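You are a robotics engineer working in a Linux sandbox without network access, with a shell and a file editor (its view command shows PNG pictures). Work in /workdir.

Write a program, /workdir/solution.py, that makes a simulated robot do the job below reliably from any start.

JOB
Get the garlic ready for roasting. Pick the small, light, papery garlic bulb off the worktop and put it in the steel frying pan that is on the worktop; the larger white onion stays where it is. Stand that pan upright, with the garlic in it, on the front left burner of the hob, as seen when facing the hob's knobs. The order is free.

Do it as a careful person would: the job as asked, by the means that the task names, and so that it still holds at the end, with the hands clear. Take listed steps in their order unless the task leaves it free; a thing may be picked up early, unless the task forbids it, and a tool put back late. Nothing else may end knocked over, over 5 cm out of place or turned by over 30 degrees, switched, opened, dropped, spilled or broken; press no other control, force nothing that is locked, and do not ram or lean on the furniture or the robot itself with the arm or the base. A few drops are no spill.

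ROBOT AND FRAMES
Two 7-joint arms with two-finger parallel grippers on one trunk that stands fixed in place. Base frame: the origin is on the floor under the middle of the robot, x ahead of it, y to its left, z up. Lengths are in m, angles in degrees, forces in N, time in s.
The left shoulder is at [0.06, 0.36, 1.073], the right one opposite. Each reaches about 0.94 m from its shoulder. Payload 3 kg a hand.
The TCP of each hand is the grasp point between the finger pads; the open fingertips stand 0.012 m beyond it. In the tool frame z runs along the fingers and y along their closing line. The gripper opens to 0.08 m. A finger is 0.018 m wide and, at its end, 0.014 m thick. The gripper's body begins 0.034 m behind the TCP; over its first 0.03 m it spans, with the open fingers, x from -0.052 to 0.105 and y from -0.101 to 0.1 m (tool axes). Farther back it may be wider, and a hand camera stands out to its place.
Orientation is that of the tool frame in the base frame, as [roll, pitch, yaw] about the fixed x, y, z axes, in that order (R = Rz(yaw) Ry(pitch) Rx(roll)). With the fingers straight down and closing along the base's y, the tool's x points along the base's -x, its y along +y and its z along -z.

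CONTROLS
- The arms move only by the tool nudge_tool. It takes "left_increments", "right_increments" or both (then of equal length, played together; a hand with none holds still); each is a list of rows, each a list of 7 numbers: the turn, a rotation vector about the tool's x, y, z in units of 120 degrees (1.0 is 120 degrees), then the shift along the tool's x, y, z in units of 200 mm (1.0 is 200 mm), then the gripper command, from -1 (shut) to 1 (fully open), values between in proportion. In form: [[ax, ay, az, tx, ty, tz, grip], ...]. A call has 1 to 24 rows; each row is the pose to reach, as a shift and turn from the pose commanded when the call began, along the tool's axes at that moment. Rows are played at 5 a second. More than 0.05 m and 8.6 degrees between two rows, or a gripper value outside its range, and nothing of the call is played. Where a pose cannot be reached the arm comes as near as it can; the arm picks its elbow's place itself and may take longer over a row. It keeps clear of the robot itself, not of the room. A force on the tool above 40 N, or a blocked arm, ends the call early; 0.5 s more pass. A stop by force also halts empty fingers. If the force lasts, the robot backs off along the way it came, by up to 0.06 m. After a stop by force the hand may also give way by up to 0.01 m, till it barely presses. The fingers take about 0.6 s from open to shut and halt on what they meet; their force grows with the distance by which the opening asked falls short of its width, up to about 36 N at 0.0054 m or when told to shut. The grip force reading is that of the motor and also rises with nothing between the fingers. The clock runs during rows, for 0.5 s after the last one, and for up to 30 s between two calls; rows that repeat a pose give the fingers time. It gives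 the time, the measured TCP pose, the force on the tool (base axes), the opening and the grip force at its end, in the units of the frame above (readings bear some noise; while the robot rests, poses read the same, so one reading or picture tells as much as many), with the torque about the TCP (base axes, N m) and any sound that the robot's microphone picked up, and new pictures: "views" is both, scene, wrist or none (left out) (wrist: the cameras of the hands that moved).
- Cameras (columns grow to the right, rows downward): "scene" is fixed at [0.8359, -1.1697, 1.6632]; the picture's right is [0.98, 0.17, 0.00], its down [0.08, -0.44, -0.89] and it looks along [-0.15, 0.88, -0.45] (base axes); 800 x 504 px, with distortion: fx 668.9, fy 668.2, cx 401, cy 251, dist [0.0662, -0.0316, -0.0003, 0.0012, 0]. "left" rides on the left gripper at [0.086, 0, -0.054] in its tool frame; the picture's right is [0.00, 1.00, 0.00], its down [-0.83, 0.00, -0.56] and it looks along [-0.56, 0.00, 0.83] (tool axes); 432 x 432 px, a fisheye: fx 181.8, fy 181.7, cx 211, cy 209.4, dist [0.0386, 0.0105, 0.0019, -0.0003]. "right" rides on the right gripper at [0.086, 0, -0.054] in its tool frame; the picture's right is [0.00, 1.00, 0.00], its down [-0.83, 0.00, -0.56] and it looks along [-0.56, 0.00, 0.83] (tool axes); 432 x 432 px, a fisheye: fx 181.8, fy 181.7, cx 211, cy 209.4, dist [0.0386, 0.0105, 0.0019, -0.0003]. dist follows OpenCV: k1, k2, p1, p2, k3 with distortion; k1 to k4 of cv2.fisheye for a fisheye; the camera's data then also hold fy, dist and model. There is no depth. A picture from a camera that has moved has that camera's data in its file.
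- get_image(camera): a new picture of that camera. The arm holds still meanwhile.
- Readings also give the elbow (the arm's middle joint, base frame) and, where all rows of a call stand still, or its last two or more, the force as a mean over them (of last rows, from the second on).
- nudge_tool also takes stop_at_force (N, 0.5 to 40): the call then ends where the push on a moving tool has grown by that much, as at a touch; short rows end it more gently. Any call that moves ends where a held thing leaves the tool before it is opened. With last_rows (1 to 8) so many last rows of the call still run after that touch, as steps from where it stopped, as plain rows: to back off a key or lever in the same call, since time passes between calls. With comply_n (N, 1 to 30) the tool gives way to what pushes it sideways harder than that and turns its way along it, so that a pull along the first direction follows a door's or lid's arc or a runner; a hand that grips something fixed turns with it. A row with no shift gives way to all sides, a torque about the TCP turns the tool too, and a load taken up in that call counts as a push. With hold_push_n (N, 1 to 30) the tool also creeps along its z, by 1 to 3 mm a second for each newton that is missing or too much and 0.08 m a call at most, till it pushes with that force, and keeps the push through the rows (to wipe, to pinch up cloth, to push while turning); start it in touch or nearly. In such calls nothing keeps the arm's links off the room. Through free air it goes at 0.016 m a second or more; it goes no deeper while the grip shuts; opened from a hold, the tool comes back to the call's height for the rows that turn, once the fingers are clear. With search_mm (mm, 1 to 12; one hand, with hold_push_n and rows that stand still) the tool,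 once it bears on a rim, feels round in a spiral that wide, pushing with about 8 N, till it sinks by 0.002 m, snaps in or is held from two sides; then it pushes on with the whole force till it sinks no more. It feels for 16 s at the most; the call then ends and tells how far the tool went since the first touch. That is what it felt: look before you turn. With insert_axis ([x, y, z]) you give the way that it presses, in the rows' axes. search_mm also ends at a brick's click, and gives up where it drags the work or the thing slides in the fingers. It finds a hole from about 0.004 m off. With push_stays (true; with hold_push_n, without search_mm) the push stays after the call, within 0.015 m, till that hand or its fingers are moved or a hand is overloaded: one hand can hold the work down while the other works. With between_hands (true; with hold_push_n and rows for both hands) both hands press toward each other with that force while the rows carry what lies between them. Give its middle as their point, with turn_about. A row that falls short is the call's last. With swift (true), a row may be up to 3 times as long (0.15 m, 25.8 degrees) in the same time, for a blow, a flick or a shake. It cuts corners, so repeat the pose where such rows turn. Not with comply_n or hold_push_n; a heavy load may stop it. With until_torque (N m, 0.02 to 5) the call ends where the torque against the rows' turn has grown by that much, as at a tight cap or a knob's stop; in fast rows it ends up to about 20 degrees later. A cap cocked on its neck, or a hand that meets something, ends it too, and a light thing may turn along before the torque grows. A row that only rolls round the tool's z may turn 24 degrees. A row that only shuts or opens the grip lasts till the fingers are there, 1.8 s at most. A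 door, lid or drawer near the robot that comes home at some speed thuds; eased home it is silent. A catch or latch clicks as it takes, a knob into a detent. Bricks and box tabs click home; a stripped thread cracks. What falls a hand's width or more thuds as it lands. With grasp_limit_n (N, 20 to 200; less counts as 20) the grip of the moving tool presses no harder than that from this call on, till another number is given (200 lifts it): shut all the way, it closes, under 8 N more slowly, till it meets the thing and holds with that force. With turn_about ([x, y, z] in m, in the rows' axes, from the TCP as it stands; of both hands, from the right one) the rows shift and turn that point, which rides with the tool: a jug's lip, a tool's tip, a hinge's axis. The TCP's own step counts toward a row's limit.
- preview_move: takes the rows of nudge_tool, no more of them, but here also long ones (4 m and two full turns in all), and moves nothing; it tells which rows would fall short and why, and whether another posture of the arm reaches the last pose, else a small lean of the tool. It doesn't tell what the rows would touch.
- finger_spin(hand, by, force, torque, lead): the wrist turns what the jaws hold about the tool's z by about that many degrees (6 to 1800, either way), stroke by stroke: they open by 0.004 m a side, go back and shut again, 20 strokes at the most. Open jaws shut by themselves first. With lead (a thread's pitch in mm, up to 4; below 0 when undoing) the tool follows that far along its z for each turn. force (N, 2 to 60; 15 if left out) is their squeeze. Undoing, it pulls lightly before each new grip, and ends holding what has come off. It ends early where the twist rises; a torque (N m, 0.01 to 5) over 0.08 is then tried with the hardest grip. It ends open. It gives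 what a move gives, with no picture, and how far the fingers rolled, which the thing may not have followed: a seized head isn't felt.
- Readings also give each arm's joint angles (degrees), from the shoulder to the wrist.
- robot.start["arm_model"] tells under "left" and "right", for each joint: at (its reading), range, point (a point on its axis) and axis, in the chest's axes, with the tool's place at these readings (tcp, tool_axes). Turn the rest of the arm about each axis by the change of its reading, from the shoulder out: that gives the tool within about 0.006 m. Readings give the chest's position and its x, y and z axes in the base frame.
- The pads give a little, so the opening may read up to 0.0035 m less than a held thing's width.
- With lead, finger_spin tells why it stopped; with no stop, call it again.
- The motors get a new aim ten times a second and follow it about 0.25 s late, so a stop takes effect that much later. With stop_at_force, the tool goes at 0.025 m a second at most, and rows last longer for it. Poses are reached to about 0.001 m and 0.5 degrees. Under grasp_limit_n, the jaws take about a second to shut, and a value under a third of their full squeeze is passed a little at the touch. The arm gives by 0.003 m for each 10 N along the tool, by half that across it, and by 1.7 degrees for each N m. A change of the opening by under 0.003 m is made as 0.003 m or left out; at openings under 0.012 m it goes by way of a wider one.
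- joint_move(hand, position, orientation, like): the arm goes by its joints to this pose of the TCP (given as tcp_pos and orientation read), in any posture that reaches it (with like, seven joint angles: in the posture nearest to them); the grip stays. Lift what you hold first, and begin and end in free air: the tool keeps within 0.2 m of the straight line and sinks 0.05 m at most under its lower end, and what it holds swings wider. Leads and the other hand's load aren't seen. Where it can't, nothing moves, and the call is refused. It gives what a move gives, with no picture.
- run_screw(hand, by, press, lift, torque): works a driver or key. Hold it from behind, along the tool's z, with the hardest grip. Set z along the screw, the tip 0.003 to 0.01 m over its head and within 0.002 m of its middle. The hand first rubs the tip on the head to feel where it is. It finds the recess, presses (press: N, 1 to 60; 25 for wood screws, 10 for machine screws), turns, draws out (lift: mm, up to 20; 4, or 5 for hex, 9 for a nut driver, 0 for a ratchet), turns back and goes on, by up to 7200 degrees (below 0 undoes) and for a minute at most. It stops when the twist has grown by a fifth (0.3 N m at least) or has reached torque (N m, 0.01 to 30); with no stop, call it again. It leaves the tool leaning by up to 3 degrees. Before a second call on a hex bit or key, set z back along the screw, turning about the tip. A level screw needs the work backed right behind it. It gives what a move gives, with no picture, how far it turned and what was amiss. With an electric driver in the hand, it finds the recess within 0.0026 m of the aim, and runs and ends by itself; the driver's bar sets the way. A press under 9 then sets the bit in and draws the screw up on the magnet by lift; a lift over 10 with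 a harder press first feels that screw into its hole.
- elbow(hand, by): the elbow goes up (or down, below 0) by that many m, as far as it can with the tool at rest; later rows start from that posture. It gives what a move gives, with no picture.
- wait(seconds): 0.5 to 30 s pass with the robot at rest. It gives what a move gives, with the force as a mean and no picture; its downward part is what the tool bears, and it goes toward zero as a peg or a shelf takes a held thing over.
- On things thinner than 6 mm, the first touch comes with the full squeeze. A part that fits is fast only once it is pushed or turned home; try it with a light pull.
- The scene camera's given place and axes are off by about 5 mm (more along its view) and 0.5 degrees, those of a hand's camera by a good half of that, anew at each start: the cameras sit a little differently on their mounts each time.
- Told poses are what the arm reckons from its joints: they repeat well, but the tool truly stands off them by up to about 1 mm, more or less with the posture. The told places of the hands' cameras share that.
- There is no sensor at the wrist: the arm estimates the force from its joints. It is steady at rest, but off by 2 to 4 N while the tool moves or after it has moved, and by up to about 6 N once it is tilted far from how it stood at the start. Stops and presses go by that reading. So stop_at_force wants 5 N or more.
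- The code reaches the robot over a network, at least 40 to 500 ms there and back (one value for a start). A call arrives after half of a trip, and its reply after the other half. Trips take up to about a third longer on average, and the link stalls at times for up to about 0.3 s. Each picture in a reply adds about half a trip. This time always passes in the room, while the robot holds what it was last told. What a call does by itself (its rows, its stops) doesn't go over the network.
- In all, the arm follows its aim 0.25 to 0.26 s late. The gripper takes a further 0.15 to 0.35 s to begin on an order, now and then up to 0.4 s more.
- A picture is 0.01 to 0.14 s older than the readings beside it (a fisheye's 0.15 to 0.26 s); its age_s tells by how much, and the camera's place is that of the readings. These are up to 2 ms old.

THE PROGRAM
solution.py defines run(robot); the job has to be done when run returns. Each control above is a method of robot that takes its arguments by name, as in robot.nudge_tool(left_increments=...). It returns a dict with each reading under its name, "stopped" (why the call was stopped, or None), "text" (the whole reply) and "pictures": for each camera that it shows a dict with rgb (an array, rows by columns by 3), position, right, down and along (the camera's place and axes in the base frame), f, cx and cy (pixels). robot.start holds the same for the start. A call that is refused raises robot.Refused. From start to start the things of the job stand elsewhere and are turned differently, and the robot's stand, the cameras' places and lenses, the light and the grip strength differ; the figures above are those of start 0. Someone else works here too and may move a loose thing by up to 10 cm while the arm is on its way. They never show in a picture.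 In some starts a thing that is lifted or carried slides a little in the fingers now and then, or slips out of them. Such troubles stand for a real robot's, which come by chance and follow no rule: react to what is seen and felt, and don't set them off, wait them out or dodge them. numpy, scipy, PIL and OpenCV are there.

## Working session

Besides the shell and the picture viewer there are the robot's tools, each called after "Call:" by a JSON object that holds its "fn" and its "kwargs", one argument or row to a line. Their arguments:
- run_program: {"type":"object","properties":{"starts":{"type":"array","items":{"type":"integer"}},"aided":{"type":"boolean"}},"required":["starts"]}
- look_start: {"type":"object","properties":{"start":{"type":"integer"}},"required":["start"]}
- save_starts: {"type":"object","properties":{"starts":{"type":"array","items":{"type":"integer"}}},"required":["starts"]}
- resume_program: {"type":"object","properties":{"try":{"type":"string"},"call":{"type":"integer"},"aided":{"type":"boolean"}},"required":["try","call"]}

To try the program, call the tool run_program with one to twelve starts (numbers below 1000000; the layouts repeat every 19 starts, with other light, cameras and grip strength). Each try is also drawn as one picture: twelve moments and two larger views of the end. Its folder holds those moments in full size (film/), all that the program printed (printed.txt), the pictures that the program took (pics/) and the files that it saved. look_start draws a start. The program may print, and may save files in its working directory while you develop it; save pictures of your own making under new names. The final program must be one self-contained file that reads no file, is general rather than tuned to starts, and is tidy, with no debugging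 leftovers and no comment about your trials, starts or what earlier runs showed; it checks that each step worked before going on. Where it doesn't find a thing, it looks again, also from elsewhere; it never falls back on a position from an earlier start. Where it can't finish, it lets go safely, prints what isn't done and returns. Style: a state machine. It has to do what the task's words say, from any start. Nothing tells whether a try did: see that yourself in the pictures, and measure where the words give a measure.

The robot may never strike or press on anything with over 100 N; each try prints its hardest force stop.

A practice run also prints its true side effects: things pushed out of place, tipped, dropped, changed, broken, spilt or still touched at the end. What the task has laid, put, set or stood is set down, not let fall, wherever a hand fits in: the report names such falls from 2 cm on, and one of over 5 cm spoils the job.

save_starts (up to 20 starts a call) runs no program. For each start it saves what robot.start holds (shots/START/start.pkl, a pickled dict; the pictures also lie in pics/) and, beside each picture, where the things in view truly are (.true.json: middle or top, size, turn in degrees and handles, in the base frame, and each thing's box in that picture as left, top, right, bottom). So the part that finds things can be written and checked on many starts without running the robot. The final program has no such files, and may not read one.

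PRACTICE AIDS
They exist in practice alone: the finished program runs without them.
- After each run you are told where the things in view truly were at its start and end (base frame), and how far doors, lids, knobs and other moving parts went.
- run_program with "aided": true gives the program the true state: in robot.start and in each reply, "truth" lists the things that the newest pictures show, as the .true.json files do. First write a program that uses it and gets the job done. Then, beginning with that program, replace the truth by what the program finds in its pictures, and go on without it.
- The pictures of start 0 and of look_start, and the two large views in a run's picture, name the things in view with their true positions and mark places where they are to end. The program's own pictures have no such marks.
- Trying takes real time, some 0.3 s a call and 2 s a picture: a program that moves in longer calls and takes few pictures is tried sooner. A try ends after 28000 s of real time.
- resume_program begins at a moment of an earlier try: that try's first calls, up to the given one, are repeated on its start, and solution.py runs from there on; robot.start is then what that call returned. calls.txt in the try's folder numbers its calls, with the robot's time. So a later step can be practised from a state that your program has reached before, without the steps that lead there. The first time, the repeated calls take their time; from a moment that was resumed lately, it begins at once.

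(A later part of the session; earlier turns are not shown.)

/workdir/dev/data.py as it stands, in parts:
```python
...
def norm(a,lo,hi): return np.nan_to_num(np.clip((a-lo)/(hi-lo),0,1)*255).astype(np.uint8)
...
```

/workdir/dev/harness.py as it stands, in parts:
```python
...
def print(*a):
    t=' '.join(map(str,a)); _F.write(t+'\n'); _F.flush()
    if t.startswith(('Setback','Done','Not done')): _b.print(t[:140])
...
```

Call:
{"fn": "run_program", "kwargs": {
  "starts": [210,211,212,213,214,215,216,217,218,227],
  "aided": false
}}

```text
start 210: the program ran to its end; ended at 158 s after 74 calls; force stops 0; side effects: none; picture: runs/018_start210/film.png
truly, at the start (base frame, m): garlic middle [0.772, 0.377, 0.959], turned -107.0 degrees; steel frying pan middle [0.708, 0.162, 0.996], turned 175.0 degrees; front left burner top [0.825, -0.31, 0.99], turned -180.0 degrees
truly, at the end (base frame, m): garlic middle [0.818, -0.313, 1.016], turned -110.0 degrees; steel frying pan middle [0.741, -0.308, 1.045], turned 179.0 degrees; front left burner top [0.825, -0.31, 0.99], turned 180.0 degrees; back left burner knob middle [0.68, -0.445, 0.96], turned to 0.0 degrees (shut 0.0, open 160.0); front left burner knob middle [0.68, -0.36, 0.96], turned to 0.0 degrees (shut 0.0, open 160.0); middle burner knob middle [0.68, -0.53, 0.96], turned to 0.0 degrees (shut 0.0, open 160.0); front right burner knob middle [0.68, -0.615, 0.96], turned to 0.0 degrees (shut 0.0, open 160.0)
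truly, parts that move: front left burner knob turns from 0 (shut) to 160 (open) degrees: 0 at the start, 0 to 0 on the way, 0 at the end; back left burner knob turns from 0 (shut) to 160 (open) degrees: 0 at the start, 0 to 0 on the way, 0 at the end; middle burner knob turns from 0 (shut) to 160 (open) degrees: 0 at the start, 0 to 0 on the way, 0 at the end; oven temperature knob turns from 0 (shut) to 210 (open) degrees: 0 at the start, 0 to 0 on the way, 0 at the end; oven timer knob turns from 0 (shut) to 240 (open) degrees: 0 at the start, 0 to 0 on the way, 0 at the end; front right burner knob turns from 0 (shut) to 160 (open) degrees: 0 at the start, 0 to 0 on the way, 0 at the end; blender rotor turns from 0 (shut) to 360 (open) degrees: -0 at the start, -0 to -0 on the way, -0 at the end
Done: the pan stands on the front left burner with the garlic in it.

start 211: the program ran to its end; ended at 151 s after 72 calls; force stops 0; side effects: none; picture: runs/018_start211/film.png
truly, at the start (base frame, m): garlic middle [0.757, 0.297, 0.959], turned 91.0 degrees; steel frying pan middle [0.716, 0.047, 0.996], turned 129.0 degrees; front left burner top [0.825, -0.31, 0.99], turned 180.0 degrees; front left burner knob middle [0.68, -0.36, 0.96], turned to 0.0 degrees (shut 0.0, open 160.0); back left burner knob middle [0.68, -0.445, 0.96], turned to 0.0 degrees (shut 0.0, open 160.0)
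truly, at the end (base frame, m): garlic middle [0.829, -0.309, 1.016], turned 10.0 degrees; steel frying pan middle [0.752, -0.311, 1.045], turned 179.0 degrees; front left burner top [0.825, -0.31, 0.99], turned 180.0 degrees; back left burner knob middle [0.68, -0.445, 0.96], turned to 0.0 degrees (shut 0.0, open 160.0); front left burner knob middle [0.68, -0.36, 0.96], turned to 0.0 degrees (shut 0.0, open 160.0); middle burner knob middle [0.68, -0.53, 0.96], turned to 0.0 degrees (shut 0.0, open 160.0); front right burner knob middle [0.68, -0.615, 0.96], turned to 0.0 degrees (shut 0.0, open 160.0)
truly, parts that move: front left burner knob turns from 0 (shut) to 160 (open) degrees: 0 at the start, 0 to 0 on the way, 0 at the end; back left burner knob turns from 0 (shut) to 160 (open) degrees: 0 at the start, 0 to 0 on the way, 0 at the end; middle burner knob turns from 0 (shut) to 160 (open) degrees: 0 at the start, 0 to 0 on the way, 0 at the end; front right burner knob turns from 0 (shut) to 160 (open) degrees: 0 at the start, 0 to 0 on the way, 0 at the end; oven temperature knob turns from 0 (shut) to 210 (open) degrees: 0 at the start, 0 to 0 on the way, 0 at the end; back right burner knob turns from 0 (shut) to 160 (open) degrees: 0 at the start, 0 to 0 on the way, 0 at the end; oven timer knob turns from 0 (shut) to 240 (open) degrees: 0 at the start, 0 to 0 on the way, 0 at the end
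Done: the pan stands on the front left burner with the garlic in it.

start 212: the program ran to its end; ended at 157 s after 70 calls; force stops 0; side effects: none; picture: runs/018_start212/film.png
truly, at the start (base frame, m): garlic middle [0.717, 0.313, 0.959], turned -126.0 degrees; steel frying pan middle [0.654, -0.02, 0.996], turned 180.0 degrees; front left burner top [0.775, -0.26, 0.99], turned -180.0 degrees; onion middle [0.74, 0.43, 0.97], turned -180.0 degrees; spoon middle [0.948, 0.135, 1.022], turned -180.0 degrees; fork middle [0.949, 0.103, 1.026], turned -180.0 degrees; front left burner knob middle [0.63, -0.31, 0.96], turned to 0.0 degrees (shut 0.0, open 160.0)
truly, at the end (base frame, m): garlic middle [0.775, -0.255, 1.016], turned -170.0 degrees; steel frying pan middle [0.694, -0.257, 1.045], turned -179.0 degrees; front left burner top [0.775, -0.26, 0.99], turned 180.0 degrees; back left burner knob middle [0.63, -0.395, 0.96], turned to 0.0 degrees (shut 0.0, open 160.0); middle burner knob middle [0.63, -0.48, 0.96], turned to 0.0 degrees (shut 0.0, open 160.0); front left burner knob middle [0.63, -0.31, 0.96], turned to 0.0 degrees (shut 0.0, open 160.0); front right burner knob middle [0.63, -0.565, 0.96], turned to 0.0 degrees (shut 0.0, open 160.0); onion middle [0.74, 0.43, 0.97], turned -180.0 degrees; back right burner knob middle [0.63, -0.65, 0.96], turned to 0.0 degrees (shut 0.0, open 160.0)
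truly, parts that move: front left burner knob turns from 0 (shut) to 160 (open) degrees: 0 at the start, 0 to 0 on the way, 0 at the end; back left burner knob turns from 0 (shut) to 160 (open) degrees: 0 at the start, 0 to 0 on the way, 0 at the end; middle burner knob turns from 0 (shut) to 160 (open) degrees: 0 at the start, 0 to 0 on the way, 0 at the end; front right burner knob turns from 0 (shut) to 160 (open) degrees: 0 at the start, 0 to 0 on the way, 0 at the end; oven temperature knob turns from 0 (shut) to 210 (open) degrees: 0 at the start, 0 to 0 on the way, 0 at the end; oven timer knob turns from 0 (shut) to 240 (open) degrees: 0 at the start, 0 to 0 on the way, 0 at the end; back right burner knob turns from 0 (shut) to 160 (open) degrees: 0 at the start, 0 to 0 on the way, 0 at the end; blender rotor turns from 0 (shut) to 360 (open) degrees: -0 at the start, -0 to -0 on the way, -0 at the end
Done: the pan stands on the front left burner with the garlic in it.

start 213: the program ran to its end; ended at 149 s after 73 calls; force stops 0; side effects: none; picture: runs/018_start213/film.png
truly, at the start (base frame, m): garlic middle [0.82, 0.282, 0.959], turned -61.0 degrees; steel frying pan middle [0.794, 0.039, 0.996], turned 119.0 degrees; front left burner top [0.875, -0.31, 0.99], turned 180.0 degrees; onion middle [0.84, 0.452, 0.97], turned 180.0 degrees
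truly, at the end (base frame, m): garlic middle [0.874, -0.314, 1.016], turned 59.0 degrees; steel frying pan middle [0.793, -0.309, 1.045], turned 179.0 degrees; front left burner top [0.875, -0.31, 0.99], turned 180.0 degrees; back left burner knob middle [0.73, -0.445, 0.96], turned to 0.0 degrees (shut 0.0, open 160.0); front left burner knob middle [0.73, -0.36, 0.96], turned to 0.0 degrees (shut 0.0, open 160.0); middle burner knob middle [0.73, -0.53, 0.96], turned to 0.0 degrees (shut 0.0, open 160.0); front right burner knob middle [0.73, -0.615, 0.96], turned to 0.0 degrees (shut 0.0, open 160.0)
truly, parts that move: front left burner knob turns from 0 (shut) to 160 (open) degrees: 0 at the start, 0 to 0 on the way, 0 at the end; back left burner knob turns from 0 (shut) to 160 (open) degrees: 0 at the start, 0 to 0 on the way, 0 at the end; middle burner knob turns from 0 (shut) to 160 (open) degrees: 0 at the start, 0 to 0 on the way, 0 at the end; front right burner knob turns from 0 (shut) to 160 (open) degrees: 0 at the start, 0 to 0 on the way, 0 at the end; oven temperature knob turns from 0 (shut) to 210 (open) degrees: 0 at the start, 0 to 0 on the way, 0 at the end; back right burner knob turns from 0 (shut) to 160 (open) degrees: 0 at the start, 0 to 0 on the way, 0 at the end; oven timer knob turns from 0 (shut) to 240 (open) degrees: 0 at the start, 0 to 0 on the way, 0 at the end; blender rotor turns from 0 (shut) to 360 (open) degrees: -0 at the start, -0 to -0 on the way, -0 at the end
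Done: the pan stands on the front left burner with the garlic in it.

start 214: the program ran to its end; ended at 150 s after 71 calls; force stops 0; side effects: none; picture: runs/018_start214/film.png
truly, at the start (base frame, m): garlic middle [0.739, 0.481, 0.959], turned 112.0 degrees; steel frying pan middle [0.734, 0.16, 0.996], turned 134.0 degrees; front left burner top [0.825, -0.26, 0.99], turned 180.0 degrees; front left burner knob middle [0.68, -0.31, 0.96], turned to 0.0 degrees (shut 0.0, open 160.0)
truly, at the end (base frame, m): garlic middle [0.827, -0.258, 1.016], turned 96.0 degrees; steel frying pan middle [0.75, -0.257, 1.045], turned 179.0 degrees; front left burner top [0.825, -0.26, 0.99], turned 180.0 degrees; back left burner knob middle [0.68, -0.395, 0.96], turned to 0.0 degrees (shut 0.0, open 160.0); middle burner knob middle [0.68, -0.48, 0.96], turned to 0.0 degrees (shut 0.0, open 160.0); front left burner knob middle [0.68, -0.31, 0.96], turned to 0.0 degrees (shut 0.0, open 160.0); front right burner knob middle [0.68, -0.565, 0.96], turned to 0.0 degrees (shut 0.0, open 160.0); back right burner knob middle [0.68, -0.65, 0.96], turned to 0.0 degrees (shut 0.0, open 160.0)
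truly, parts that move: front left burner knob turns from 0 (shut) to 160 (open) degrees: 0 at the start, 0 to 0 on the way, 0 at the end; back left burner knob turns from 0 (shut) to 160 (open) degrees: 0 at the start, 0 to 0 on the way, 0 at the end; middle burner knob turns from 0 (shut) to 160 (open) degrees: 0 at the start, 0 to 0 on the way, 0 at the end; front right burner knob turns from 0 (shut) to 160 (open) degrees: 0 at the start, 0 to 0 on the way, 0 at the end; oven temperature knob turns from 0 (shut) to 210 (open) degrees: 0 at the start, 0 to 0 on the way, 0 at the end; back right burner knob turns from 0 (shut) to 160 (open) degrees: 0 at the start, 0 to 0 on the way, 0 at the end; oven timer knob turns from 0 (shut) to 240 (open) degrees: 0 at the start, 0 to 0 on the way, 0 at the end
Done: the pan stands on the front left burner with the garlic in it.

start 215: the program ran to its end; ended at 164 s after 70 calls; force stops 0; side effects: none; picture: runs/018_start215/film.png
truly, at the start (base frame, m): garlic middle [0.713, 0.3, 0.959], turned 19.0 degrees; steel frying pan middle [0.7, 0.068, 0.996], turned -94.0 degrees; front left burner top [0.775, -0.31, 0.99], turned -180.0 degrees
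truly, at the end (base frame, m): garlic middle [0.772, -0.317, 1.016], turned -37.0 degrees; steel frying pan middle [0.775, -0.391, 1.045], turned -88.0 degrees; front left burner top [0.775, -0.31, 0.99], turned -180.0 degrees; back left burner knob middle [0.63, -0.445, 0.96], turned to 0.0 degrees (shut 0.0, open 160.0); front left burner knob middle [0.63, -0.36, 0.96], turned to 0.0 degrees (shut 0.0, open 160.0); middle burner knob middle [0.63, -0.53, 0.96], turned to 0.0 degrees (shut 0.0, open 160.0); front right burner knob middle [0.63, -0.615, 0.96], turned to 0.0 degrees (shut 0.0, open 160.0); onion middle [0.74, 0.537, 0.97], turned -180.0 degrees; back right burner knob middle [0.63, -0.7, 0.96], turned to 0.0 degrees (shut 0.0, open 160.0)
truly, parts that move: front left burner knob turns from 0 (shut) to 160 (open) degrees: 0 at the start, 0 to 0 on the way, 0 at the end; back left burner knob turns from 0 (shut) to 160 (open) degrees: 0 at the start, 0 to 0 on the way, 0 at the end; middle burner knob turns from 0 (shut) to 160 (open) degrees: 0 at the start, 0 to 0 on the way, 0 at the end; front right burner knob turns from 0 (shut) to 160 (open) degrees: 0 at the start, 0 to 0 on the way, 0 at the end; back right burner knob turns from 0 (shut) to 160 (open) degrees: 0 at the start, 0 to 0 on the way, 0 at the end; oven temperature knob turns from 0 (shut) to 210 (open) degrees: 0 at the start, 0 to 0 on the way, 0 at the end; blender rotor turns from 0 (shut) to 360 (open) degrees: -0 at the start, -0 to -0 on the way, -0 at the end
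Done: the pan stands on the front left burner with the garlic in it.

start 216: the program ran to its end; ended at 136 s after 70 calls; force stops 0; side effects: none; picture: runs/018_start216/film.png
truly, at the start (base frame, m): garlic middle [0.689, 0.32, 0.959], turned 154.0 degrees; steel frying pan middle [0.698, 0.005, 0.996], turned -51.0 degrees; front left burner top [0.775, -0.31, 0.99], turned -180.0 degrees
truly, at the end (base frame, m): garlic middle [0.774, -0.309, 1.016], turned 97.0 degrees; steel frying pan middle [0.773, -0.386, 1.045], turned -90.0 degrees; front left burner top [0.775, -0.31, 0.99], turned 180.0 degrees; back left burner knob middle [0.63, -0.445, 0.96], turned to 0.0 degrees (shut 0.0, open 160.0); front left burner knob middle [0.63, -0.36, 0.96], turned to 0.0 degrees (shut 0.0, open 160.0); middle burner knob middle [0.63, -0.53, 0.96], turned to 0.0 degrees (shut 0.0, open 160.0); front right burner knob middle [0.63, -0.615, 0.96], turned to 0.0 degrees (shut 0.0, open 160.0); back right burner knob middle [0.63, -0.7, 0.96], turned to 0.0 degrees (shut 0.0, open 160.0); onion middle [0.74, 0.615, 0.97], turned -180.0 degrees
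truly, parts that move: front left burner knob turns from 0 (shut) to 160 (open) degrees: 0 at the start, 0 to 0 on the way, 0 at the end; back left burner knob turns from 0 (shut) to 160 (open) degrees: 0 at the start, 0 to 0 on the way, 0 at the end; middle burner knob turns from 0 (shut) to 160 (open) degrees: 0 at the start, 0 to 0 on the way, 0 at the end; front right burner knob turns from 0 (shut) to 160 (open) degrees: 0 at the start, 0 to 0 on the way, 0 at the end; back right burner knob turns from 0 (shut) to 160 (open) degrees: 0 at the start, 0 to 0 on the way, 0 at the end; oven temperature knob turns from 0 (shut) to 210 (open) degrees: 0 at the start, 0 to 0 on the way, 0 at the end
Done: the pan stands on the front left burner with the garlic in it.

start 217: the program ran to its end; ended at 144 s after 69 calls; force stops 0; side effects: none; picture: runs/018_start217/film.png
truly, at the start (base frame, m): garlic middle [0.761, 0.255, 0.959], turned -166.0 degrees; steel frying pan middle [0.704, -0.065, 0.996], turned 180.0 degrees; front left burner top [0.825, -0.31, 0.99], turned 180.0 degrees; front left burner knob middle [0.68, -0.36, 0.96], turned to 0.0 degrees (shut 0.0, open 160.0)
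truly, at the end (base frame, m): garlic middle [0.817, -0.309, 1.016], turned 117.0 degrees; steel frying pan middle [0.742, -0.307, 1.045], turned 180.0 degrees; front left burner top [0.825, -0.31, 0.99], turned 180.0 degrees; back left burner knob middle [0.68, -0.445, 0.96], turned to 0.0 degrees (shut 0.0, open 160.0); front left burner knob middle [0.68, -0.36, 0.96], turned to 0.0 degrees (shut 0.0, open 160.0); middle burner knob middle [0.68, -0.53, 0.96], turned to 0.0 degrees (shut 0.0, open 160.0); front right burner knob middle [0.68, -0.615, 0.96], turned to 0.0 degrees (shut 0.0, open 160.0); onion middle [0.79, 0.385, 0.97], turned 180.0 degrees
truly, parts that move: front left burner knob turns from 0 (shut) to 160 (open) degrees: 0 at the start, 0 to 0 on the way, 0 at the end; back left burner knob turns from 0 (shut) to 160 (open) degrees: 0 at the start, 0 to 0 on the way, 0 at the end; middle burner knob turns from 0 (shut) to 160 (open) degrees: 0 at the start, 0 to 0 on the way, 0 at the end; oven temperature knob turns from 0 (shut) to 210 (open) degrees: 0 at the start, 0 to 0 on the way, 0 at the end; oven timer knob turns from 0 (shut) to 240 (open) degrees: 0 at the start, 0 to 0 on the way, 0 at the end; front right burner knob turns from 0 (shut) to 160 (open) degrees: 0 at the start, 0 to 0 on the way, 0 at the end; back right burner knob turns from 0 (shut) to 160 (open) degrees: 0 at the start, 0 to 0 on the way, 0 at the end; blender rotor turns from 0 (shut) to 360 (open) degrees: -0 at the start, -0 to -0 on the way, -0 at the end
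Done: the pan stands on the front left burner with the garlic in it.

start 218: the program ran to its end; ended at 144 s after 70 calls; force stops 0; side effects: none; picture: runs/018_start218/film.png
truly, at the start (base frame, m): garlic middle [0.761, 0.265, 0.959], turned 12.0 degrees; steel frying pan middle [0.704, -0.108, 0.996], turned 180.0 degrees; front left burner top [0.825, -0.36, 0.99], turned 180.0 degrees; front left burner knob middle [0.68, -0.41, 0.96], turned to 0.0 degrees (shut 0.0, open 160.0); back left burner knob middle [0.68, -0.495, 0.96], turned to 0.0 degrees (shut 0.0, open 160.0)
truly, at the end (base frame, m): garlic middle [0.823, -0.353, 1.016], turned -68.0 degrees; steel frying pan middle [0.745, -0.355, 1.045], turned 180.0 degrees; front left burner top [0.825, -0.36, 0.99], turned 180.0 degrees; front left burner knob middle [0.68, -0.41, 0.96], turned to 0.0 degrees (shut 0.0, open 160.0); back left burner knob middle [0.68, -0.495, 0.96], turned to 0.0 degrees (shut 0.0, open 160.0); middle burner knob middle [0.68, -0.58, 0.96], turned to 0.0 degrees (shut 0.0, open 160.0); front right burner knob middle [0.68, -0.665, 0.96], turned to 0.0 degrees (shut 0.0, open 160.0); onion middle [0.79, 0.342, 0.97], turned 180.0 degrees
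truly, parts that move: front left burner knob turns from 0 (shut) to 160 (open) degrees: 0 at the start, 0 to 0 on the way, 0 at the end; back left burner knob turns from 0 (shut) to 160 (open) degrees: 0 at the start, 0 to 0 on the way, 0 at the end; middle burner knob turns from 0 (shut) to 160 (open) degrees: 0 at the start, 0 to 0 on the way, 0 at the end; front right burner knob turns from 0 (shut) to 160 (open) degrees: 0 at the start, 0 to 0 on the way, 0 at the end; back right burner knob turns from 0 (shut) to 160 (open) degrees: 0 at the start, 0 to 0 on the way, 0 at the end; oven timer knob turns from 0 (shut) to 240 (open) degrees: 0 at the start, 0 to 0 on the way, 0 at the end; oven temperature knob turns from 0 (shut) to 210 (open) degrees: 0 at the start, 0 to 0 on the way, 0 at the end
Done: the pan stands on the front left burner with the garlic in it.

start 227: the program ran to its end; ended at 134 s after 53 calls; force stops 0; side effects: none; picture: runs/018_start227/film.png
truly, at the start (base frame, m): garlic middle [0.731, 0.216, 0.959], turned 1.0 degrees; steel frying pan middle [0.704, 0.012, 0.996], turned 180.0 degrees; front left burner top [0.825, -0.26, 0.99], turned 180.0 degrees; front left burner knob middle [0.68, -0.31, 0.96], turned to 0.0 degrees (shut 0.0, open 160.0)
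truly, at the end (base frame, m): garlic middle [0.82, -0.261, 1.017], turned -35.0 degrees; steel frying pan middle [0.743, -0.258, 1.045], turned 180.0 degrees; front left burner top [0.825, -0.26, 0.99], turned 180.0 degrees; back left burner knob middle [0.68, -0.395, 0.96], turned to 0.0 degrees (shut 0.0, open 160.0); middle burner knob middle [0.68, -0.48, 0.96], turned to 0.0 degrees (shut 0.0, open 160.0); front left burner knob middle [0.68, -0.31, 0.96], turned to 0.0 degrees (shut 0.0, open 160.0); front right burner knob middle [0.68, -0.565, 0.96], turned to 0.0 degrees (shut 0.0, open 160.0); back right burner knob middle [0.68, -0.65, 0.96], turned to 0.0 degrees (shut 0.0, open 160.0); onion middle [0.79, 0.462, 0.97], turned 180.0 degrees
truly, parts that move: front left burner knob turns from 0 (shut) to 160 (open) degrees: 0 at the start, 0 to 0 on the way, 0 at the end; back left burner knob turns from 0 (shut) to 160 (open) degrees: 0 at the start, 0 to 0 on the way, 0 at the end; middle burner knob turns from 0 (shut) to 160 (open) degrees: 0 at the start, 0 to 0 on the way, 0 at the end; front right burner knob turns from 0 (shut) to 160 (open) degrees: 0 at the start, 0 to 0 on the way, 0 at the end; oven temperature knob turns from 0 (shut) to 210 (open) degrees: 0 at the start, 0 to 0 on the way, 0 at the end; oven timer knob turns from 0 (shut) to 240 (open) degrees: 0 at the start, 0 to 0 on the way, 0 at the end; back right burner knob turns from 0 (shut) to 160 (open) degrees: 0 at the start, 0 to 0 on the way, 0 at the end
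Done: the pan stands on the front left burner with the garlic in it.
```

View /workdir/runs/018_start215/film.png

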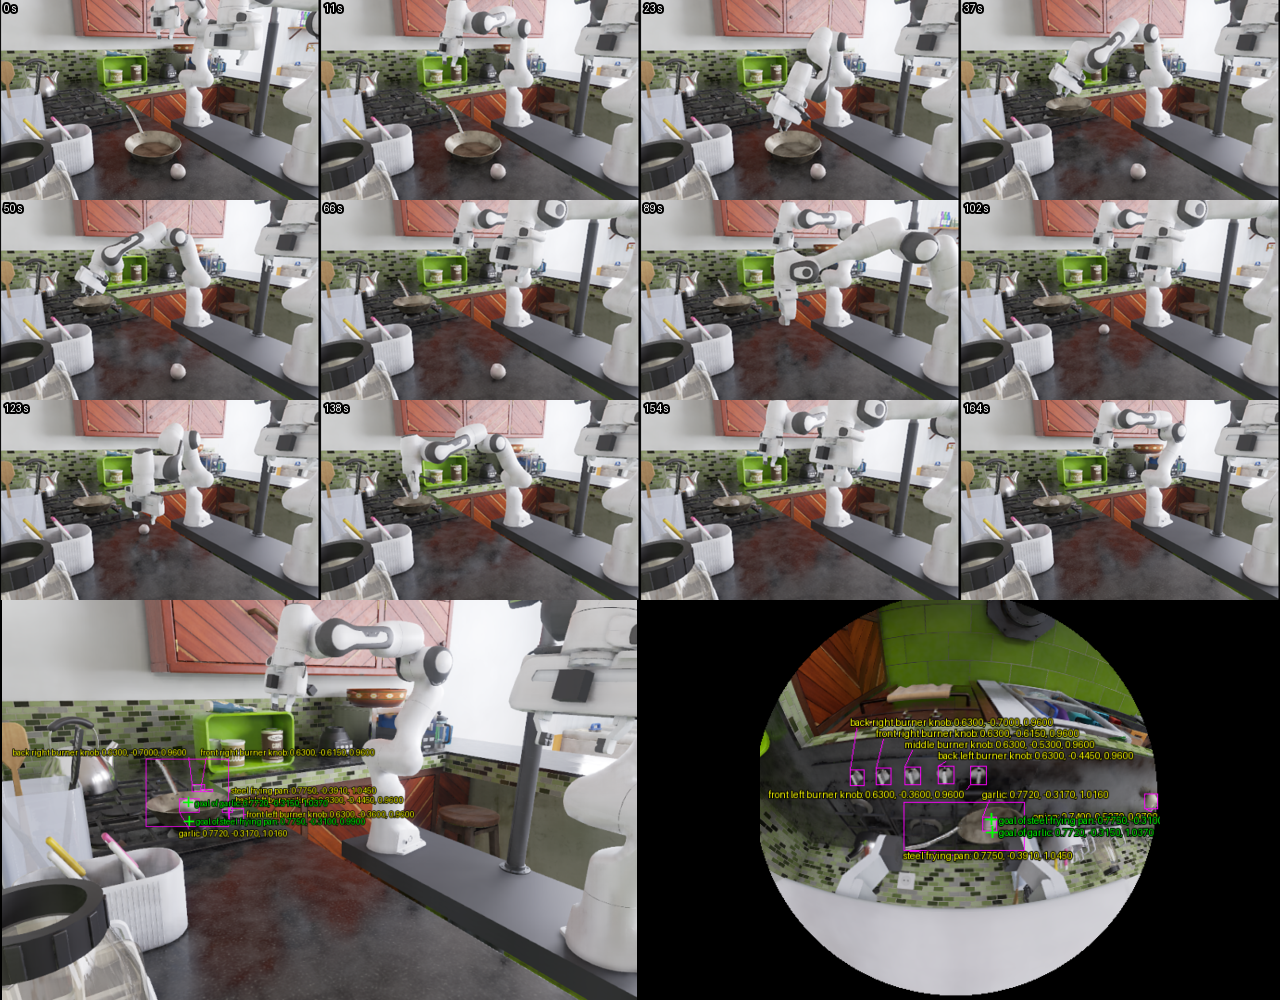

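Call:
{"fn": "run_program", "kwargs": {
  "starts": [219,220,221,222,223,224,225,226,228,232],
  "aided": false
}}

```text
start 219: the program ran to its end; ended at 108 s after 51 calls; force stops 0; side effects: none; picture: runs/019_start219/film.png
truly, at the start (base frame, m): garlic middle [0.69, 0.197, 0.959], turned 86.0 degrees; steel frying pan middle [0.654, 0.004, 0.996], turned 180.0 degrees; front left burner top [0.775, -0.26, 0.99], turned -180.0 degrees; front left burner knob middle [0.63, -0.31, 0.96], turned to 0.0 degrees (shut 0.0, open 160.0); back left burner knob middle [0.63, -0.395, 0.96], turned to 0.0 degrees (shut 0.0, open 160.0)
truly, at the end (base frame, m): garlic middle [0.772, -0.266, 1.017], turned 56.0 degrees; steel frying pan middle [0.695, -0.26, 1.045], turned -180.0 degrees; front left burner top [0.775, -0.26, 0.99], turned 180.0 degrees; back left burner knob middle [0.63, -0.395, 0.96], turned to 0.0 degrees (shut 0.0, open 160.0); middle burner knob middle [0.63, -0.48, 0.96], turned to 0.0 degrees (shut 0.0, open 160.0); front left burner knob middle [0.63, -0.31, 0.96], turned to 0.0 degrees (shut 0.0, open 160.0); front right burner knob middle [0.63, -0.565, 0.96], turned to 0.0 degrees (shut 0.0, open 160.0); onion middle [0.74, 0.454, 0.97], turned -180.0 degrees; back right burner knob middle [0.63, -0.65, 0.96], turned to 0.0 degrees (shut 0.0, open 160.0)
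truly, parts that move: front left burner knob turns from 0 (shut) to 160 (open) degrees: 0 at the start, 0 to 0 on the way, 0 at the end; back left burner knob turns from 0 (shut) to 160 (open) degrees: 0 at the start, 0 to 0 on the way, 0 at the end; middle burner knob turns from 0 (shut) to 160 (open) degrees: 0 at the start, 0 to 0 on the way, 0 at the end; front right burner knob turns from 0 (shut) to 160 (open) degrees: 0 at the start, 0 to 0 on the way, 0 at the end; oven temperature knob turns from 0 (shut) to 210 (open) degrees: 0 at the start, 0 to 0 on the way, 0 at the end; back right burner knob turns from 0 (shut) to 160 (open) degrees: 0 at the start, 0 to 0 on the way, 0 at the end; oven timer knob turns from 0 (shut) to 240 (open) degrees: 0 at the start, 0 to 0 on the way, 0 at the end
Done: the pan stands on the front left burner with the garlic in it.

start 220: the program ran to its end; ended at 137 s after 69 calls; force stops 0; side effects: none; picture: runs/019_start220/film.png
truly, at the start (base frame, m): garlic middle [0.744, 0.252, 0.959], turned 66.0 degrees; steel frying pan middle [0.704, -0.003, 0.996], turned 180.0 degrees; front left burner top [0.825, -0.26, 0.99], turned 180.0 degrees; front left burner knob middle [0.68, -0.31, 0.96], turned to 0.0 degrees (shut 0.0, open 160.0); back left burner knob middle [0.68, -0.395, 0.96], turned to 0.0 degrees (shut 0.0, open 160.0); middle burner knob middle [0.68, -0.48, 0.96], turned to 0.0 degrees (shut 0.0, open 160.0)
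truly, at the end (base frame, m): garlic middle [0.823, -0.257, 1.016], turned 69.0 degrees; steel frying pan middle [0.744, -0.259, 1.045], turned -179.0 degrees; front left burner top [0.825, -0.26, 0.99], turned 180.0 degrees; back left burner knob middle [0.68, -0.395, 0.96], turned to 0.0 degrees (shut 0.0, open 160.0); middle burner knob middle [0.68, -0.48, 0.96], turned to 0.0 degrees (shut 0.0, open 160.0); front left burner knob middle [0.68, -0.31, 0.96], turned to 0.0 degrees (shut 0.0, open 160.0); front right burner knob middle [0.68, -0.565, 0.96], turned to 0.0 degrees (shut 0.0, open 160.0); back right burner knob middle [0.68, -0.65, 0.96], turned to 0.0 degrees (shut 0.0, open 160.0); onion middle [0.79, 0.447, 0.97], turned 180.0 degrees
truly, parts that move: front left burner knob turns from 0 (shut) to 160 (open) degrees: 0 at the start, 0 to 0 on the way, 0 at the end; back left burner knob turns from 0 (shut) to 160 (open) degrees: 0 at the start, 0 to 0 on the way, 0 at the end; middle burner knob turns from 0 (shut) to 160 (open) degrees: 0 at the start, 0 to 0 on the way, 0 at the end; front right burner knob turns from 0 (shut) to 160 (open) degrees: 0 at the start, 0 to 0 on the way, 0 at the end; oven temperature knob turns from 0 (shut) to 210 (open) degrees: 0 at the start, 0 to 0 on the way, 0 at the end; oven timer knob turns from 0 (shut) to 240 (open) degrees: 0 at the start, 0 to 0 on the way, 0 at the end; back right burner knob turns from 0 (shut) to 160 (open) degrees: 0 at the start, 0 to 0 on the way, 0 at the end
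Done: the pan stands on the front left burner with the garlic in it.

start 221: the program ran to its end; ended at 133 s after 57 calls; force stops 0; side effects: none; picture: runs/019_start221/film.png
truly, at the start (base frame, m): garlic middle [0.739, 0.117, 0.959], turned 149.0 degrees; steel frying pan middle [0.704, -0.133, 0.996], turned 180.0 degrees; front left burner top [0.825, -0.36, 0.99], turned 180.0 degrees
truly, at the end (base frame, m): garlic middle [0.811, -0.352, 1.016], turned 86.0 degrees; steel frying pan middle [0.739, -0.358, 1.045], turned -180.0 degrees; front left burner top [0.825, -0.36, 0.99], turned 180.0 degrees; front left burner knob middle [0.68, -0.41, 0.96], turned to 0.0 degrees (shut 0.0, open 160.0); back left burner knob middle [0.68, -0.495, 0.96], turned to 0.0 degrees (shut 0.0, open 160.0); middle burner knob middle [0.68, -0.58, 0.96], turned to 0.0 degrees (shut 0.0, open 160.0); front right burner knob middle [0.68, -0.665, 0.96], turned to 0.0 degrees (shut 0.0, open 160.0)
truly, parts that move: front left burner knob turns from 0 (shut) to 160 (open) degrees: 0 at the start, 0 to 0 on the way, 0 at the end; back left burner knob turns from 0 (shut) to 160 (open) degrees: 0 at the start, 0 to 0 on the way, 0 at the end; middle burner knob turns from 0 (shut) to 160 (open) degrees: 0 at the start, 0 to 0 on the way, 0 at the end; oven temperature knob turns from 0 (shut) to 210 (open) degrees: 0 at the start, 0 to 0 on the way, 0 at the end; front right burner knob turns from 0 (shut) to 160 (open) degrees: 0 at the start, 0 to 0 on the way, 0 at the end; back right burner knob turns from 0 (shut) to 160 (open) degrees: 0 at the start, 0 to 0 on the way, 0 at the end
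Done: the pan stands on the front left burner with the garlic in it.

start 222: the program ran to its end; ended at 101 s after 51 calls; force stops 0; side effects: none; picture: runs/019_start222/film.png
truly, at the start (base frame, m): garlic middle [0.67, 0.137, 0.959], turned -140.0 degrees; steel frying pan middle [0.687, -0.094, 0.996], turned -21.0 degrees; front left burner top [0.775, -0.36, 0.99], turned -180.0 degrees; front left burner knob middle [0.63, -0.41, 0.96], turned to 0.0 degrees (shut 0.0, open 160.0); back left burner knob middle [0.63, -0.495, 0.96], turned to 0.0 degrees (shut 0.0, open 160.0)
truly, at the end (base frame, m): garlic middle [0.774, -0.353, 1.016], turned -179.0 degrees; steel frying pan middle [0.775, -0.431, 1.045], turned -91.0 degrees; front left burner top [0.775, -0.36, 0.99], turned 180.0 degrees; front left burner knob middle [0.63, -0.41, 0.96], turned to 0.0 degrees (shut 0.0, open 160.0); back left burner knob middle [0.63, -0.495, 0.96], turned to 0.0 degrees (shut 0.0, open 160.0); middle burner knob middle [0.63, -0.58, 0.96], turned to 0.0 degrees (shut 0.0, open 160.0); onion middle [0.74, 0.359, 0.97], turned -180.0 degrees; front right burner knob middle [0.63, -0.665, 0.96], turned to 0.0 degrees (shut 0.0, open 160.0)
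truly, parts that move: front left burner knob turns from 0 (shut) to 160 (open) degrees: 0 at the start, 0 to 0 on the way, 0 at the end; back left burner knob turns from 0 (shut) to 160 (open) degrees: 0 at the start, 0 to 0 on the way, 0 at the end; middle burner knob turns from 0 (shut) to 160 (open) degrees: 0 at the start, 0 to 0 on the way, 0 at the end; front right burner knob turns from 0 (shut) to 160 (open) degrees: 0 at the start, 0 to 0 on the way, 0 at the end; back right burner knob turns from 0 (shut) to 160 (open) degrees: 0 at the start, 0 to 0 on the way, 0 at the end; oven temperature knob turns from 0 (shut) to 210 (open) degrees: 0 at the start, 0 to 0 on the way, 0 at the end
Done: the pan stands on the front left burner with the garlic in it.

start 223: the program ran to its end; ended at 222 s after 96 calls; force stops 0; side effects: none; picture: runs/019_start223/film.png
truly, at the start (base frame, m): garlic middle [0.781, 0.448, 0.959], turned 38.0 degrees; steel frying pan middle [0.738, 0.095, 0.996], turned -107.0 degrees; front left burner top [0.875, -0.31, 0.99], turned -180.0 degrees
truly, at the end (base frame, m): garlic middle [0.875, -0.307, 1.016], turned 141.0 degrees; steel frying pan middle [0.793, -0.305, 1.045], turned -179.0 degrees; front left burner top [0.875, -0.31, 0.99], turned -180.0 degrees; back left burner knob middle [0.73, -0.445, 0.96], turned to 0.0 degrees (shut 0.0, open 160.0); front left burner knob middle [0.73, -0.36, 0.96], turned to 0.0 degrees (shut 0.0, open 160.0); middle burner knob middle [0.73, -0.53, 0.96], turned to 0.0 degrees (shut 0.0, open 160.0); front right burner knob middle [0.73, -0.615, 0.96], turned to 0.0 degrees (shut 0.0, open 160.0)
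truly, parts that move: front left burner knob turns from 0 (shut) to 160 (open) degrees: 0 at the start, 0 to 0 on the way, 0 at the end; back left burner knob turns from 0 (shut) to 160 (open) degrees: 0 at the start, 0 to 0 on the way, 0 at the end; middle burner knob turns from 0 (shut) to 160 (open) degrees: 0 at the start, 0 to 0 on the way, 0 at the end; front right burner knob turns from 0 (shut) to 160 (open) degrees: 0 at the start, 0 to 0 on the way, 0 at the end; oven temperature knob turns from 0 (shut) to 210 (open) degrees: 0 at the start, 0 to 0 on the way, 0 at the end; back right burner knob turns from 0 (shut) to 160 (open) degrees: 0 at the start, 0 to 0 on the way, 0 at the end; oven timer knob turns from 0 (shut) to 240 (open) degrees: 0 at the start, 0 to 0 on the way, 0 at the end
Done: the pan stands on the front left burner with the garlic in it.

start 224: the program ran to its end; ended at 132 s after 51 calls; force stops 0; side effects: none; picture: runs/019_start224/film.png
truly, at the start (base frame, m): garlic middle [0.753, 0.113, 0.959], turned 28.0 degrees; steel frying pan middle [0.704, -0.035, 0.996], turned 180.0 degrees; front left burner top [0.825, -0.31, 0.99], turned 180.0 degrees; front left burner knob middle [0.68, -0.36, 0.96], turned to 0.0 degrees (shut 0.0, open 160.0); back left burner knob middle [0.68, -0.445, 0.96], turned to 0.0 degrees (shut 0.0, open 160.0)
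truly, at the end (base frame, m): garlic middle [0.814, -0.319, 1.016], turned 44.0 degrees; steel frying pan middle [0.745, -0.312, 1.045], turned -179.0 degrees; front left burner top [0.825, -0.31, 0.99], turned 180.0 degrees; back left burner knob middle [0.68, -0.445, 0.96], turned to 0.0 degrees (shut 0.0, open 160.0); front left burner knob middle [0.68, -0.36, 0.96], turned to 0.0 degrees (shut 0.0, open 160.0); middle burner knob middle [0.68, -0.53, 0.96], turned to 0.0 degrees (shut 0.0, open 160.0); front right burner knob middle [0.68, -0.615, 0.96], turned to 0.0 degrees (shut 0.0, open 160.0); onion middle [0.79, 0.415, 0.97], turned 180.0 degrees
truly, parts that move: front left burner knob turns from 0 (shut) to 160 (open) degrees: 0 at the start, 0 to 0 on the way, 0 at the end; back left burner knob turns from 0 (shut) to 160 (open) degrees: 0 at the start, 0 to 0 on the way, 0 at the end; middle burner knob turns from 0 (shut) to 160 (open) degrees: 0 at the start, 0 to 0 on the way, 0 at the end; front right burner knob turns from 0 (shut) to 160 (open) degrees: 0 at the start, 0 to 0 on the way, 0 at the end; oven temperature knob turns from 0 (shut) to 210 (open) degrees: 0 at the start, 0 to 0 on the way, 0 at the end; oven timer knob turns from 0 (shut) to 240 (open) degrees: 0 at the start, 0 to 0 on the way, 0 at the end; back right burner knob turns from 0 (shut) to 160 (open) degrees: 0 at the start, 0 to 0 on the way, 0 at the end
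Done: the pan stands on the front left burner with the garlic in it.

start 225: the program ran to its end; ended at 234 s after 110 calls; force stops 0; side effects: none; picture: runs/019_start225/film.png
truly, at the start (base frame, m): garlic middle [0.746, 0.425, 0.959], turned -83.0 degrees; steel frying pan middle [0.704, 0.102, 0.996], turned 180.0 degrees; front left burner top [0.825, -0.31, 0.99], turned 180.0 degrees
truly, at the end (base frame, m): garlic middle [0.824, -0.314, 1.016], turned 178.0 degrees; steel frying pan middle [0.744, -0.311, 1.045], turned 179.0 degrees; front left burner top [0.825, -0.31, 0.99], turned 180.0 degrees; back left burner knob middle [0.68, -0.445, 0.96], turned to 0.0 degrees (shut 0.0, open 160.0); front left burner knob middle [0.68, -0.36, 0.96], turned to 0.0 degrees (shut 0.0, open 160.0); middle burner knob middle [0.68, -0.53, 0.96], turned to 0.0 degrees (shut 0.0, open 160.0); front right burner knob middle [0.68, -0.615, 0.96], turned to 0.0 degrees (shut 0.0, open 160.0)
truly, parts that move: front left burner knob turns from 0 (shut) to 160 (open) degrees: 0 at the start, 0 to 0 on the way, 0 at the end; back left burner knob turns from 0 (shut) to 160 (open) degrees: 0 at the start, 0 to 0 on the way, 0 at the end; middle burner knob turns from 0 (shut) to 160 (open) degrees: 0 at the start, 0 to 0 on the way, 0 at the end; front right burner knob turns from 0 (shut) to 160 (open) degrees: 0 at the start, 0 to 0 on the way, 0 at the end; blender rotor turns from 0 (shut) to 360 (open) degrees: -0 at the start, -0 to -0 on the way, -0 at the end; oven temperature knob turns from 0 (shut) to 210 (open) degrees: 0 at the start, 0 to 0 on the way, 0 at the end; back right burner knob turns from 0 (shut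) to 160 (open) degrees: 0 at the start, 0 to 0 on the way, 0 at the end
Setback in CARRY_PAN: stopped in row 9 (right hand): the held thing left the tool; the commanded pose is now the measured one
Setback in CARRY_PAN: stopped in row 9 (right hand): the held thing left the tool; the commanded pose is now the measured one
Done: the pan stands on the front left burner with the garlic in it.

start 226: the program ran to its end; ended at 191 s after 94 calls; force stops 0; side effects: none; picture: runs/019_start226/film.png
truly, at the start (base frame, m): garlic middle [0.734, 0.318, 0.959], turned 83.0 degrees; steel frying pan middle [0.724, 0.023, 0.996], turned -113.0 degrees; front left burner top [0.825, -0.31, 0.99], turned -180.0 degrees; front left burner knob middle [0.68, -0.36, 0.96], turned to 0.0 degrees (shut 0.0, open 160.0); back left burner knob middle [0.68, -0.445, 0.96], turned to 0.0 degrees (shut 0.0, open 160.0)
truly, at the end (base frame, m): garlic middle [0.825, -0.309, 1.016], turned -4.0 degrees; steel frying pan middle [0.748, -0.308, 1.045], turned -179.0 degrees; front left burner top [0.825, -0.31, 0.99], turned 180.0 degrees; back left burner knob middle [0.68, -0.445, 0.96], turned to 0.0 degrees (shut 0.0, open 160.0); front left burner knob middle [0.68, -0.36, 0.96], turned to 0.0 degrees (shut 0.0, open 160.0); middle burner knob middle [0.68, -0.53, 0.96], turned to 0.0 degrees (shut 0.0, open 160.0); front right burner knob middle [0.68, -0.615, 0.96], turned to 0.0 degrees (shut 0.0, open 160.0)
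truly, parts that move: front left burner knob turns from 0 (shut) to 160 (open) degrees: 0 at the start, 0 to 0 on the way, 0 at the end; back left burner knob turns from 0 (shut) to 160 (open) degrees: 0 at the start, 0 to 0 on the way, 0 at the end; middle burner knob turns from 0 (shut) to 160 (open) degrees: 0 at the start, 0 to 0 on the way, 0 at the end; front right burner knob turns from 0 (shut) to 160 (open) degrees: 0 at the start, 0 to 0 on the way, 0 at the end; oven temperature knob turns from 0 (shut) to 210 (open) degrees: 0 at the start, 0 to 0 on the way, 0 at the end; oven timer knob turns from 0 (shut) to 240 (open) degrees: 0 at the start, 0 to 0 on the way, 0 at the end; back right burner knob turns from 0 (shut) to 160 (open) degrees: 0 at the start, 0 to 0 on the way, 0 at the end; blender rotor turns from 0 (shut) to 360 (open) degrees: -0 at the start, -0 to -0 on the way, -0 at the end
Done: the pan stands on the front left burner with the garlic in it.

start 228: the program ran to its end; ended at 165 s after 82 calls; force stops 0; side effects: none; picture: runs/019_start228/film.png
truly, at the start (base frame, m): garlic middle [0.693, 0.426, 0.959], turned 142.0 degrees; steel frying pan middle [0.685, 0.066, 0.996], turned -134.0 degrees; front left burner top [0.775, -0.36, 0.99], turned -180.0 degrees; onion middle [0.74, 0.517, 0.97], turned -180.0 degrees
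truly, at the end (base frame, m): garlic middle [0.775, -0.369, 1.016], turned 58.0 degrees; steel frying pan middle [0.696, -0.364, 1.045], turned -180.0 degrees; front left burner top [0.775, -0.36, 0.99], turned 180.0 degrees; front left burner knob middle [0.63, -0.41, 0.96], turned to 0.0 degrees (shut 0.0, open 160.0); back left burner knob middle [0.63, -0.495, 0.96], turned to 0.0 degrees (shut 0.0, open 160.0); middle burner knob middle [0.63, -0.58, 0.96], turned to 0.0 degrees (shut 0.0, open 160.0); onion middle [0.74, 0.517, 0.97], turned -180.0 degrees; front right burner knob middle [0.63, -0.665, 0.96], turned to 0.0 degrees (shut 0.0, open 160.0)
truly, parts that move: front left burner knob turns from 0 (shut) to 160 (open) degrees: 0 at the start, 0 to 0 on the way, 0 at the end; back left burner knob turns from 0 (shut) to 160 (open) degrees: 0 at the start, 0 to 0 on the way, 0 at the end; middle burner knob turns from 0 (shut) to 160 (open) degrees: 0 at the start, 0 to 0 on the way, 0 at the end; front right burner knob turns from 0 (shut) to 160 (open) degrees: 0 at the start, 0 to 0 on the way, 0 at the end; blender rotor turns from 0 (shut) to 360 (open) degrees: -0 at the start, -0 to -0 on the way, -0 at the end; back right burner knob turns from 0 (shut) to 160 (open) degrees: 0 at the start, 0 to 0 on the way, 0 at the end; oven temperature knob turns from 0 (shut) to 210 (open) degrees: 0 at the start, 0 to 0 on the way, 0 at the end
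Done: the pan stands on the front left burner with the garlic in it.

start 232: the program ran to its end; ended at 170 s after 73 calls; force stops 0; side effects: none; picture: runs/019_start232/film.png
truly, at the start (base frame, m): garlic middle [0.82, 0.282, 0.959], turned -61.0 degrees; steel frying pan middle [0.794, 0.04, 0.996], turned 119.0 degrees; front left burner top [0.875, -0.31, 0.99], turned -180.0 degrees; front left burner knob middle [0.73, -0.36, 0.96], turned to 0.0 degrees (shut 0.0, open 160.0)
truly, at the end (base frame, m): garlic middle [0.875, -0.317, 1.016], turned 47.0 degrees; steel frying pan middle [0.792, -0.308, 1.045], turned 179.0 degrees; front left burner top [0.875, -0.31, 0.99], turned 180.0 degrees; back left burner knob middle [0.73, -0.445, 0.96], turned to 0.0 degrees (shut 0.0, open 160.0); front left burner knob middle [0.73, -0.36, 0.96], turned to 0.0 degrees (shut 0.0, open 160.0); middle burner knob middle [0.73, -0.53, 0.96], turned to 0.0 degrees (shut 0.0, open 160.0); front right burner knob middle [0.73, -0.615, 0.96], turned to 0.0 degrees (shut 0.0, open 160.0)
truly, parts that move: front left burner knob turns from 0 (shut) to 160 (open) degrees: 0 at the start, 0 to 0 on the way, 0 at the end; back left burner knob turns from 0 (shut) to 160 (open) degrees: 0 at the start, 0 to 0 on the way, 0 at the end; middle burner knob turns from 0 (shut) to 160 (open) degrees: 0 at the start, 0 to 0 on the way, 0 at the end; front right burner knob turns from 0 (shut) to 160 (open) degrees: 0 at the start, 0 to 0 on the way, 0 at the end; oven temperature knob turns from 0 (shut) to 210 (open) degrees: 0 at the start, 0 to 0 on the way, 0 at the end; back right burner knob turns from 0 (shut) to 160 (open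) degrees: 0 at the start, 0 to 0 on the way, 0 at the end; oven timer knob turns from 0 (shut) to 240 (open) degrees: 0 at the start, 0 to 0 on the way, 0 at the end
Done: the pan stands on the front left burner with the garlic in it.
```

View /workdir/runs/019_start225/film.png

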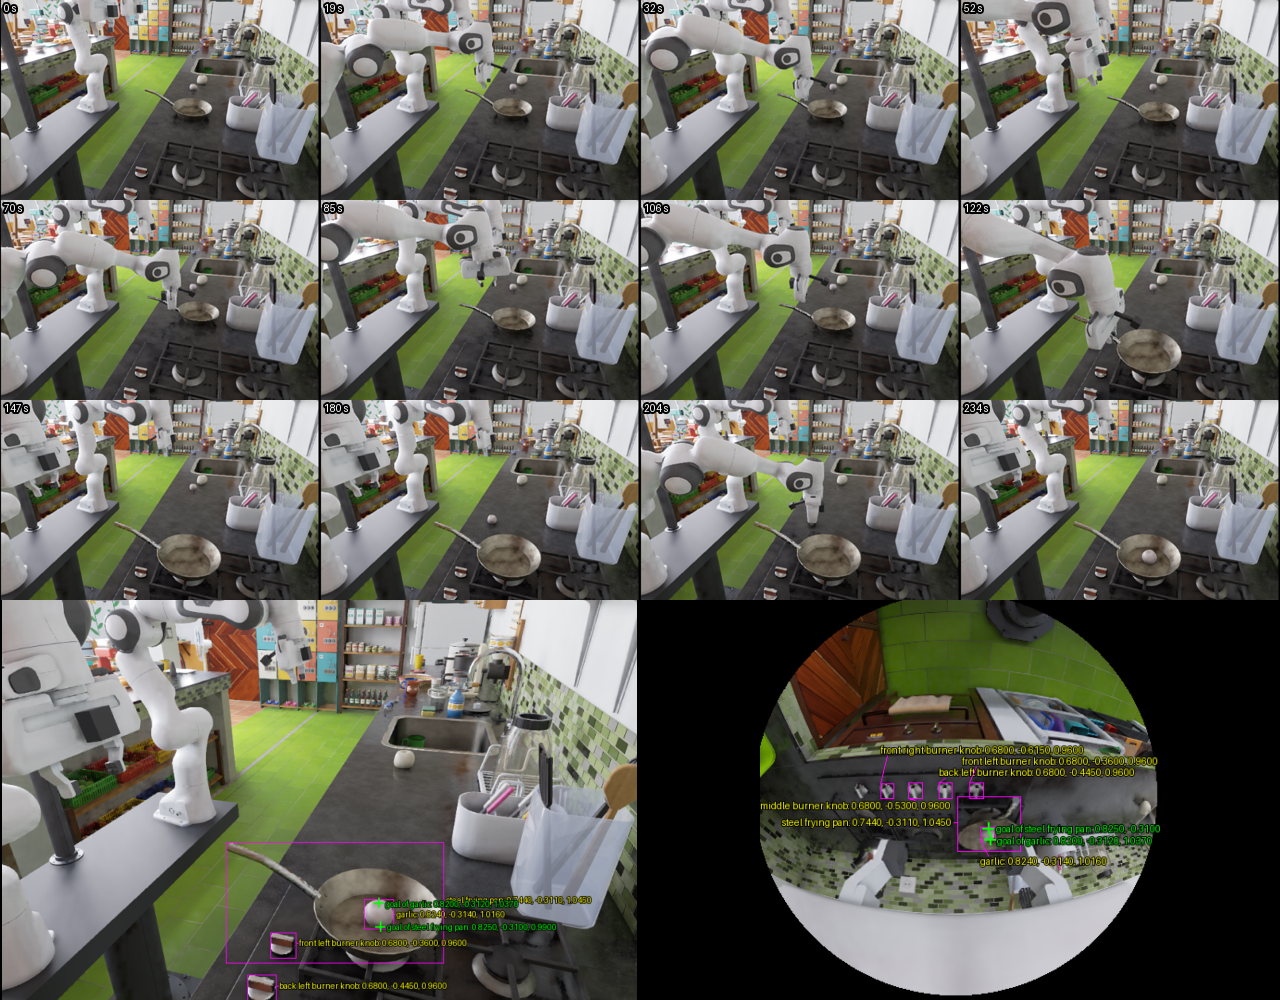

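```bash
cd /workdir; cmp solution.py runs/019_start225/solution.py && cmp solution.py runs/018_start210/solution.py && echo "same file"; cat runs/01[89]_start*/printed.txt | sort | uniq -c; python3 - <<'EOF'
import numpy as np
# start: garlic xy, pan middle xy, pan yaw, burner xy (from the run reports)
R={210:(.818,-.313,.741,-.308,179,.825,-.31),211:(.829,-.309,.752,-.311,179,.825,-.31),212:(.775,-.255,.694,-.257,-179,.775,-.26),213:(.874,-.314,.793,-.309,179,.875,-.31),214:(.827,-.258,.75,-.257,179,.825,-.26),215:(.772,-.317,.775,-.391,-88,.775,-.31),216:(.774,-.309,.773,-.386,-90,.775,-.31),217:(.817,-.309,.742,-.307,180,.825,-.31),218:(.823,-.353,.745,-.355,180,.825,-.36),227:(.82,-.261,.743,-.258,180,.825,-.26),219:(.772,-.266,.695,-.26,180,.775,-.26),220:(.823,-.257,.744,-.259,-179,.825,-.26),221:(.811,-.352,.739,-.358,180,.825,-.36),222:(.774,-.353,.775,-.431,-91,.775,-.36),223:(.875,-.307,.793,-.305,-179,.875,-.31),224:(.814,-.319,.745,-.312,-179,.825,-.31),225:(.824,-.314,.744,-.311,179,.825,-.31),226:(.825,-.309,.748,-.308,-179,.825,-.31),228:(.775,-.369,.696,-.364,180,.775,-.36),232:(.875,-.317,.792,-.308,179,.875,-.31)}
a=np.array(list(R.values())); u=np.stack([np.cos(np.radians(a[:,4])),np.sin(np.radians(a[:,4]))],1); c=a[:,2:4]-.075*u
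print('bowl off burner, max mm',(np.linalg.norm(c-a[:,5:],axis=1)*1000).max().round(1),'garlic off bowl centre, max mm',(np.linalg.norm(c-a[:,:2],axis=1)*1000).max().round(1),'layouts',len({k%19 for k in R}))
EOF
```

```text
same file
     20 Done: the pan stands on the front left burner with the garlic in it.
      2 Setback in CARRY_PAN: stopped in row 9 (right hand): the held thing left the tool; the commanded pose is now the measured one
bowl off burner, max mm 11.2 garlic off bowl centre, max mm 11.1 layouts 19
```

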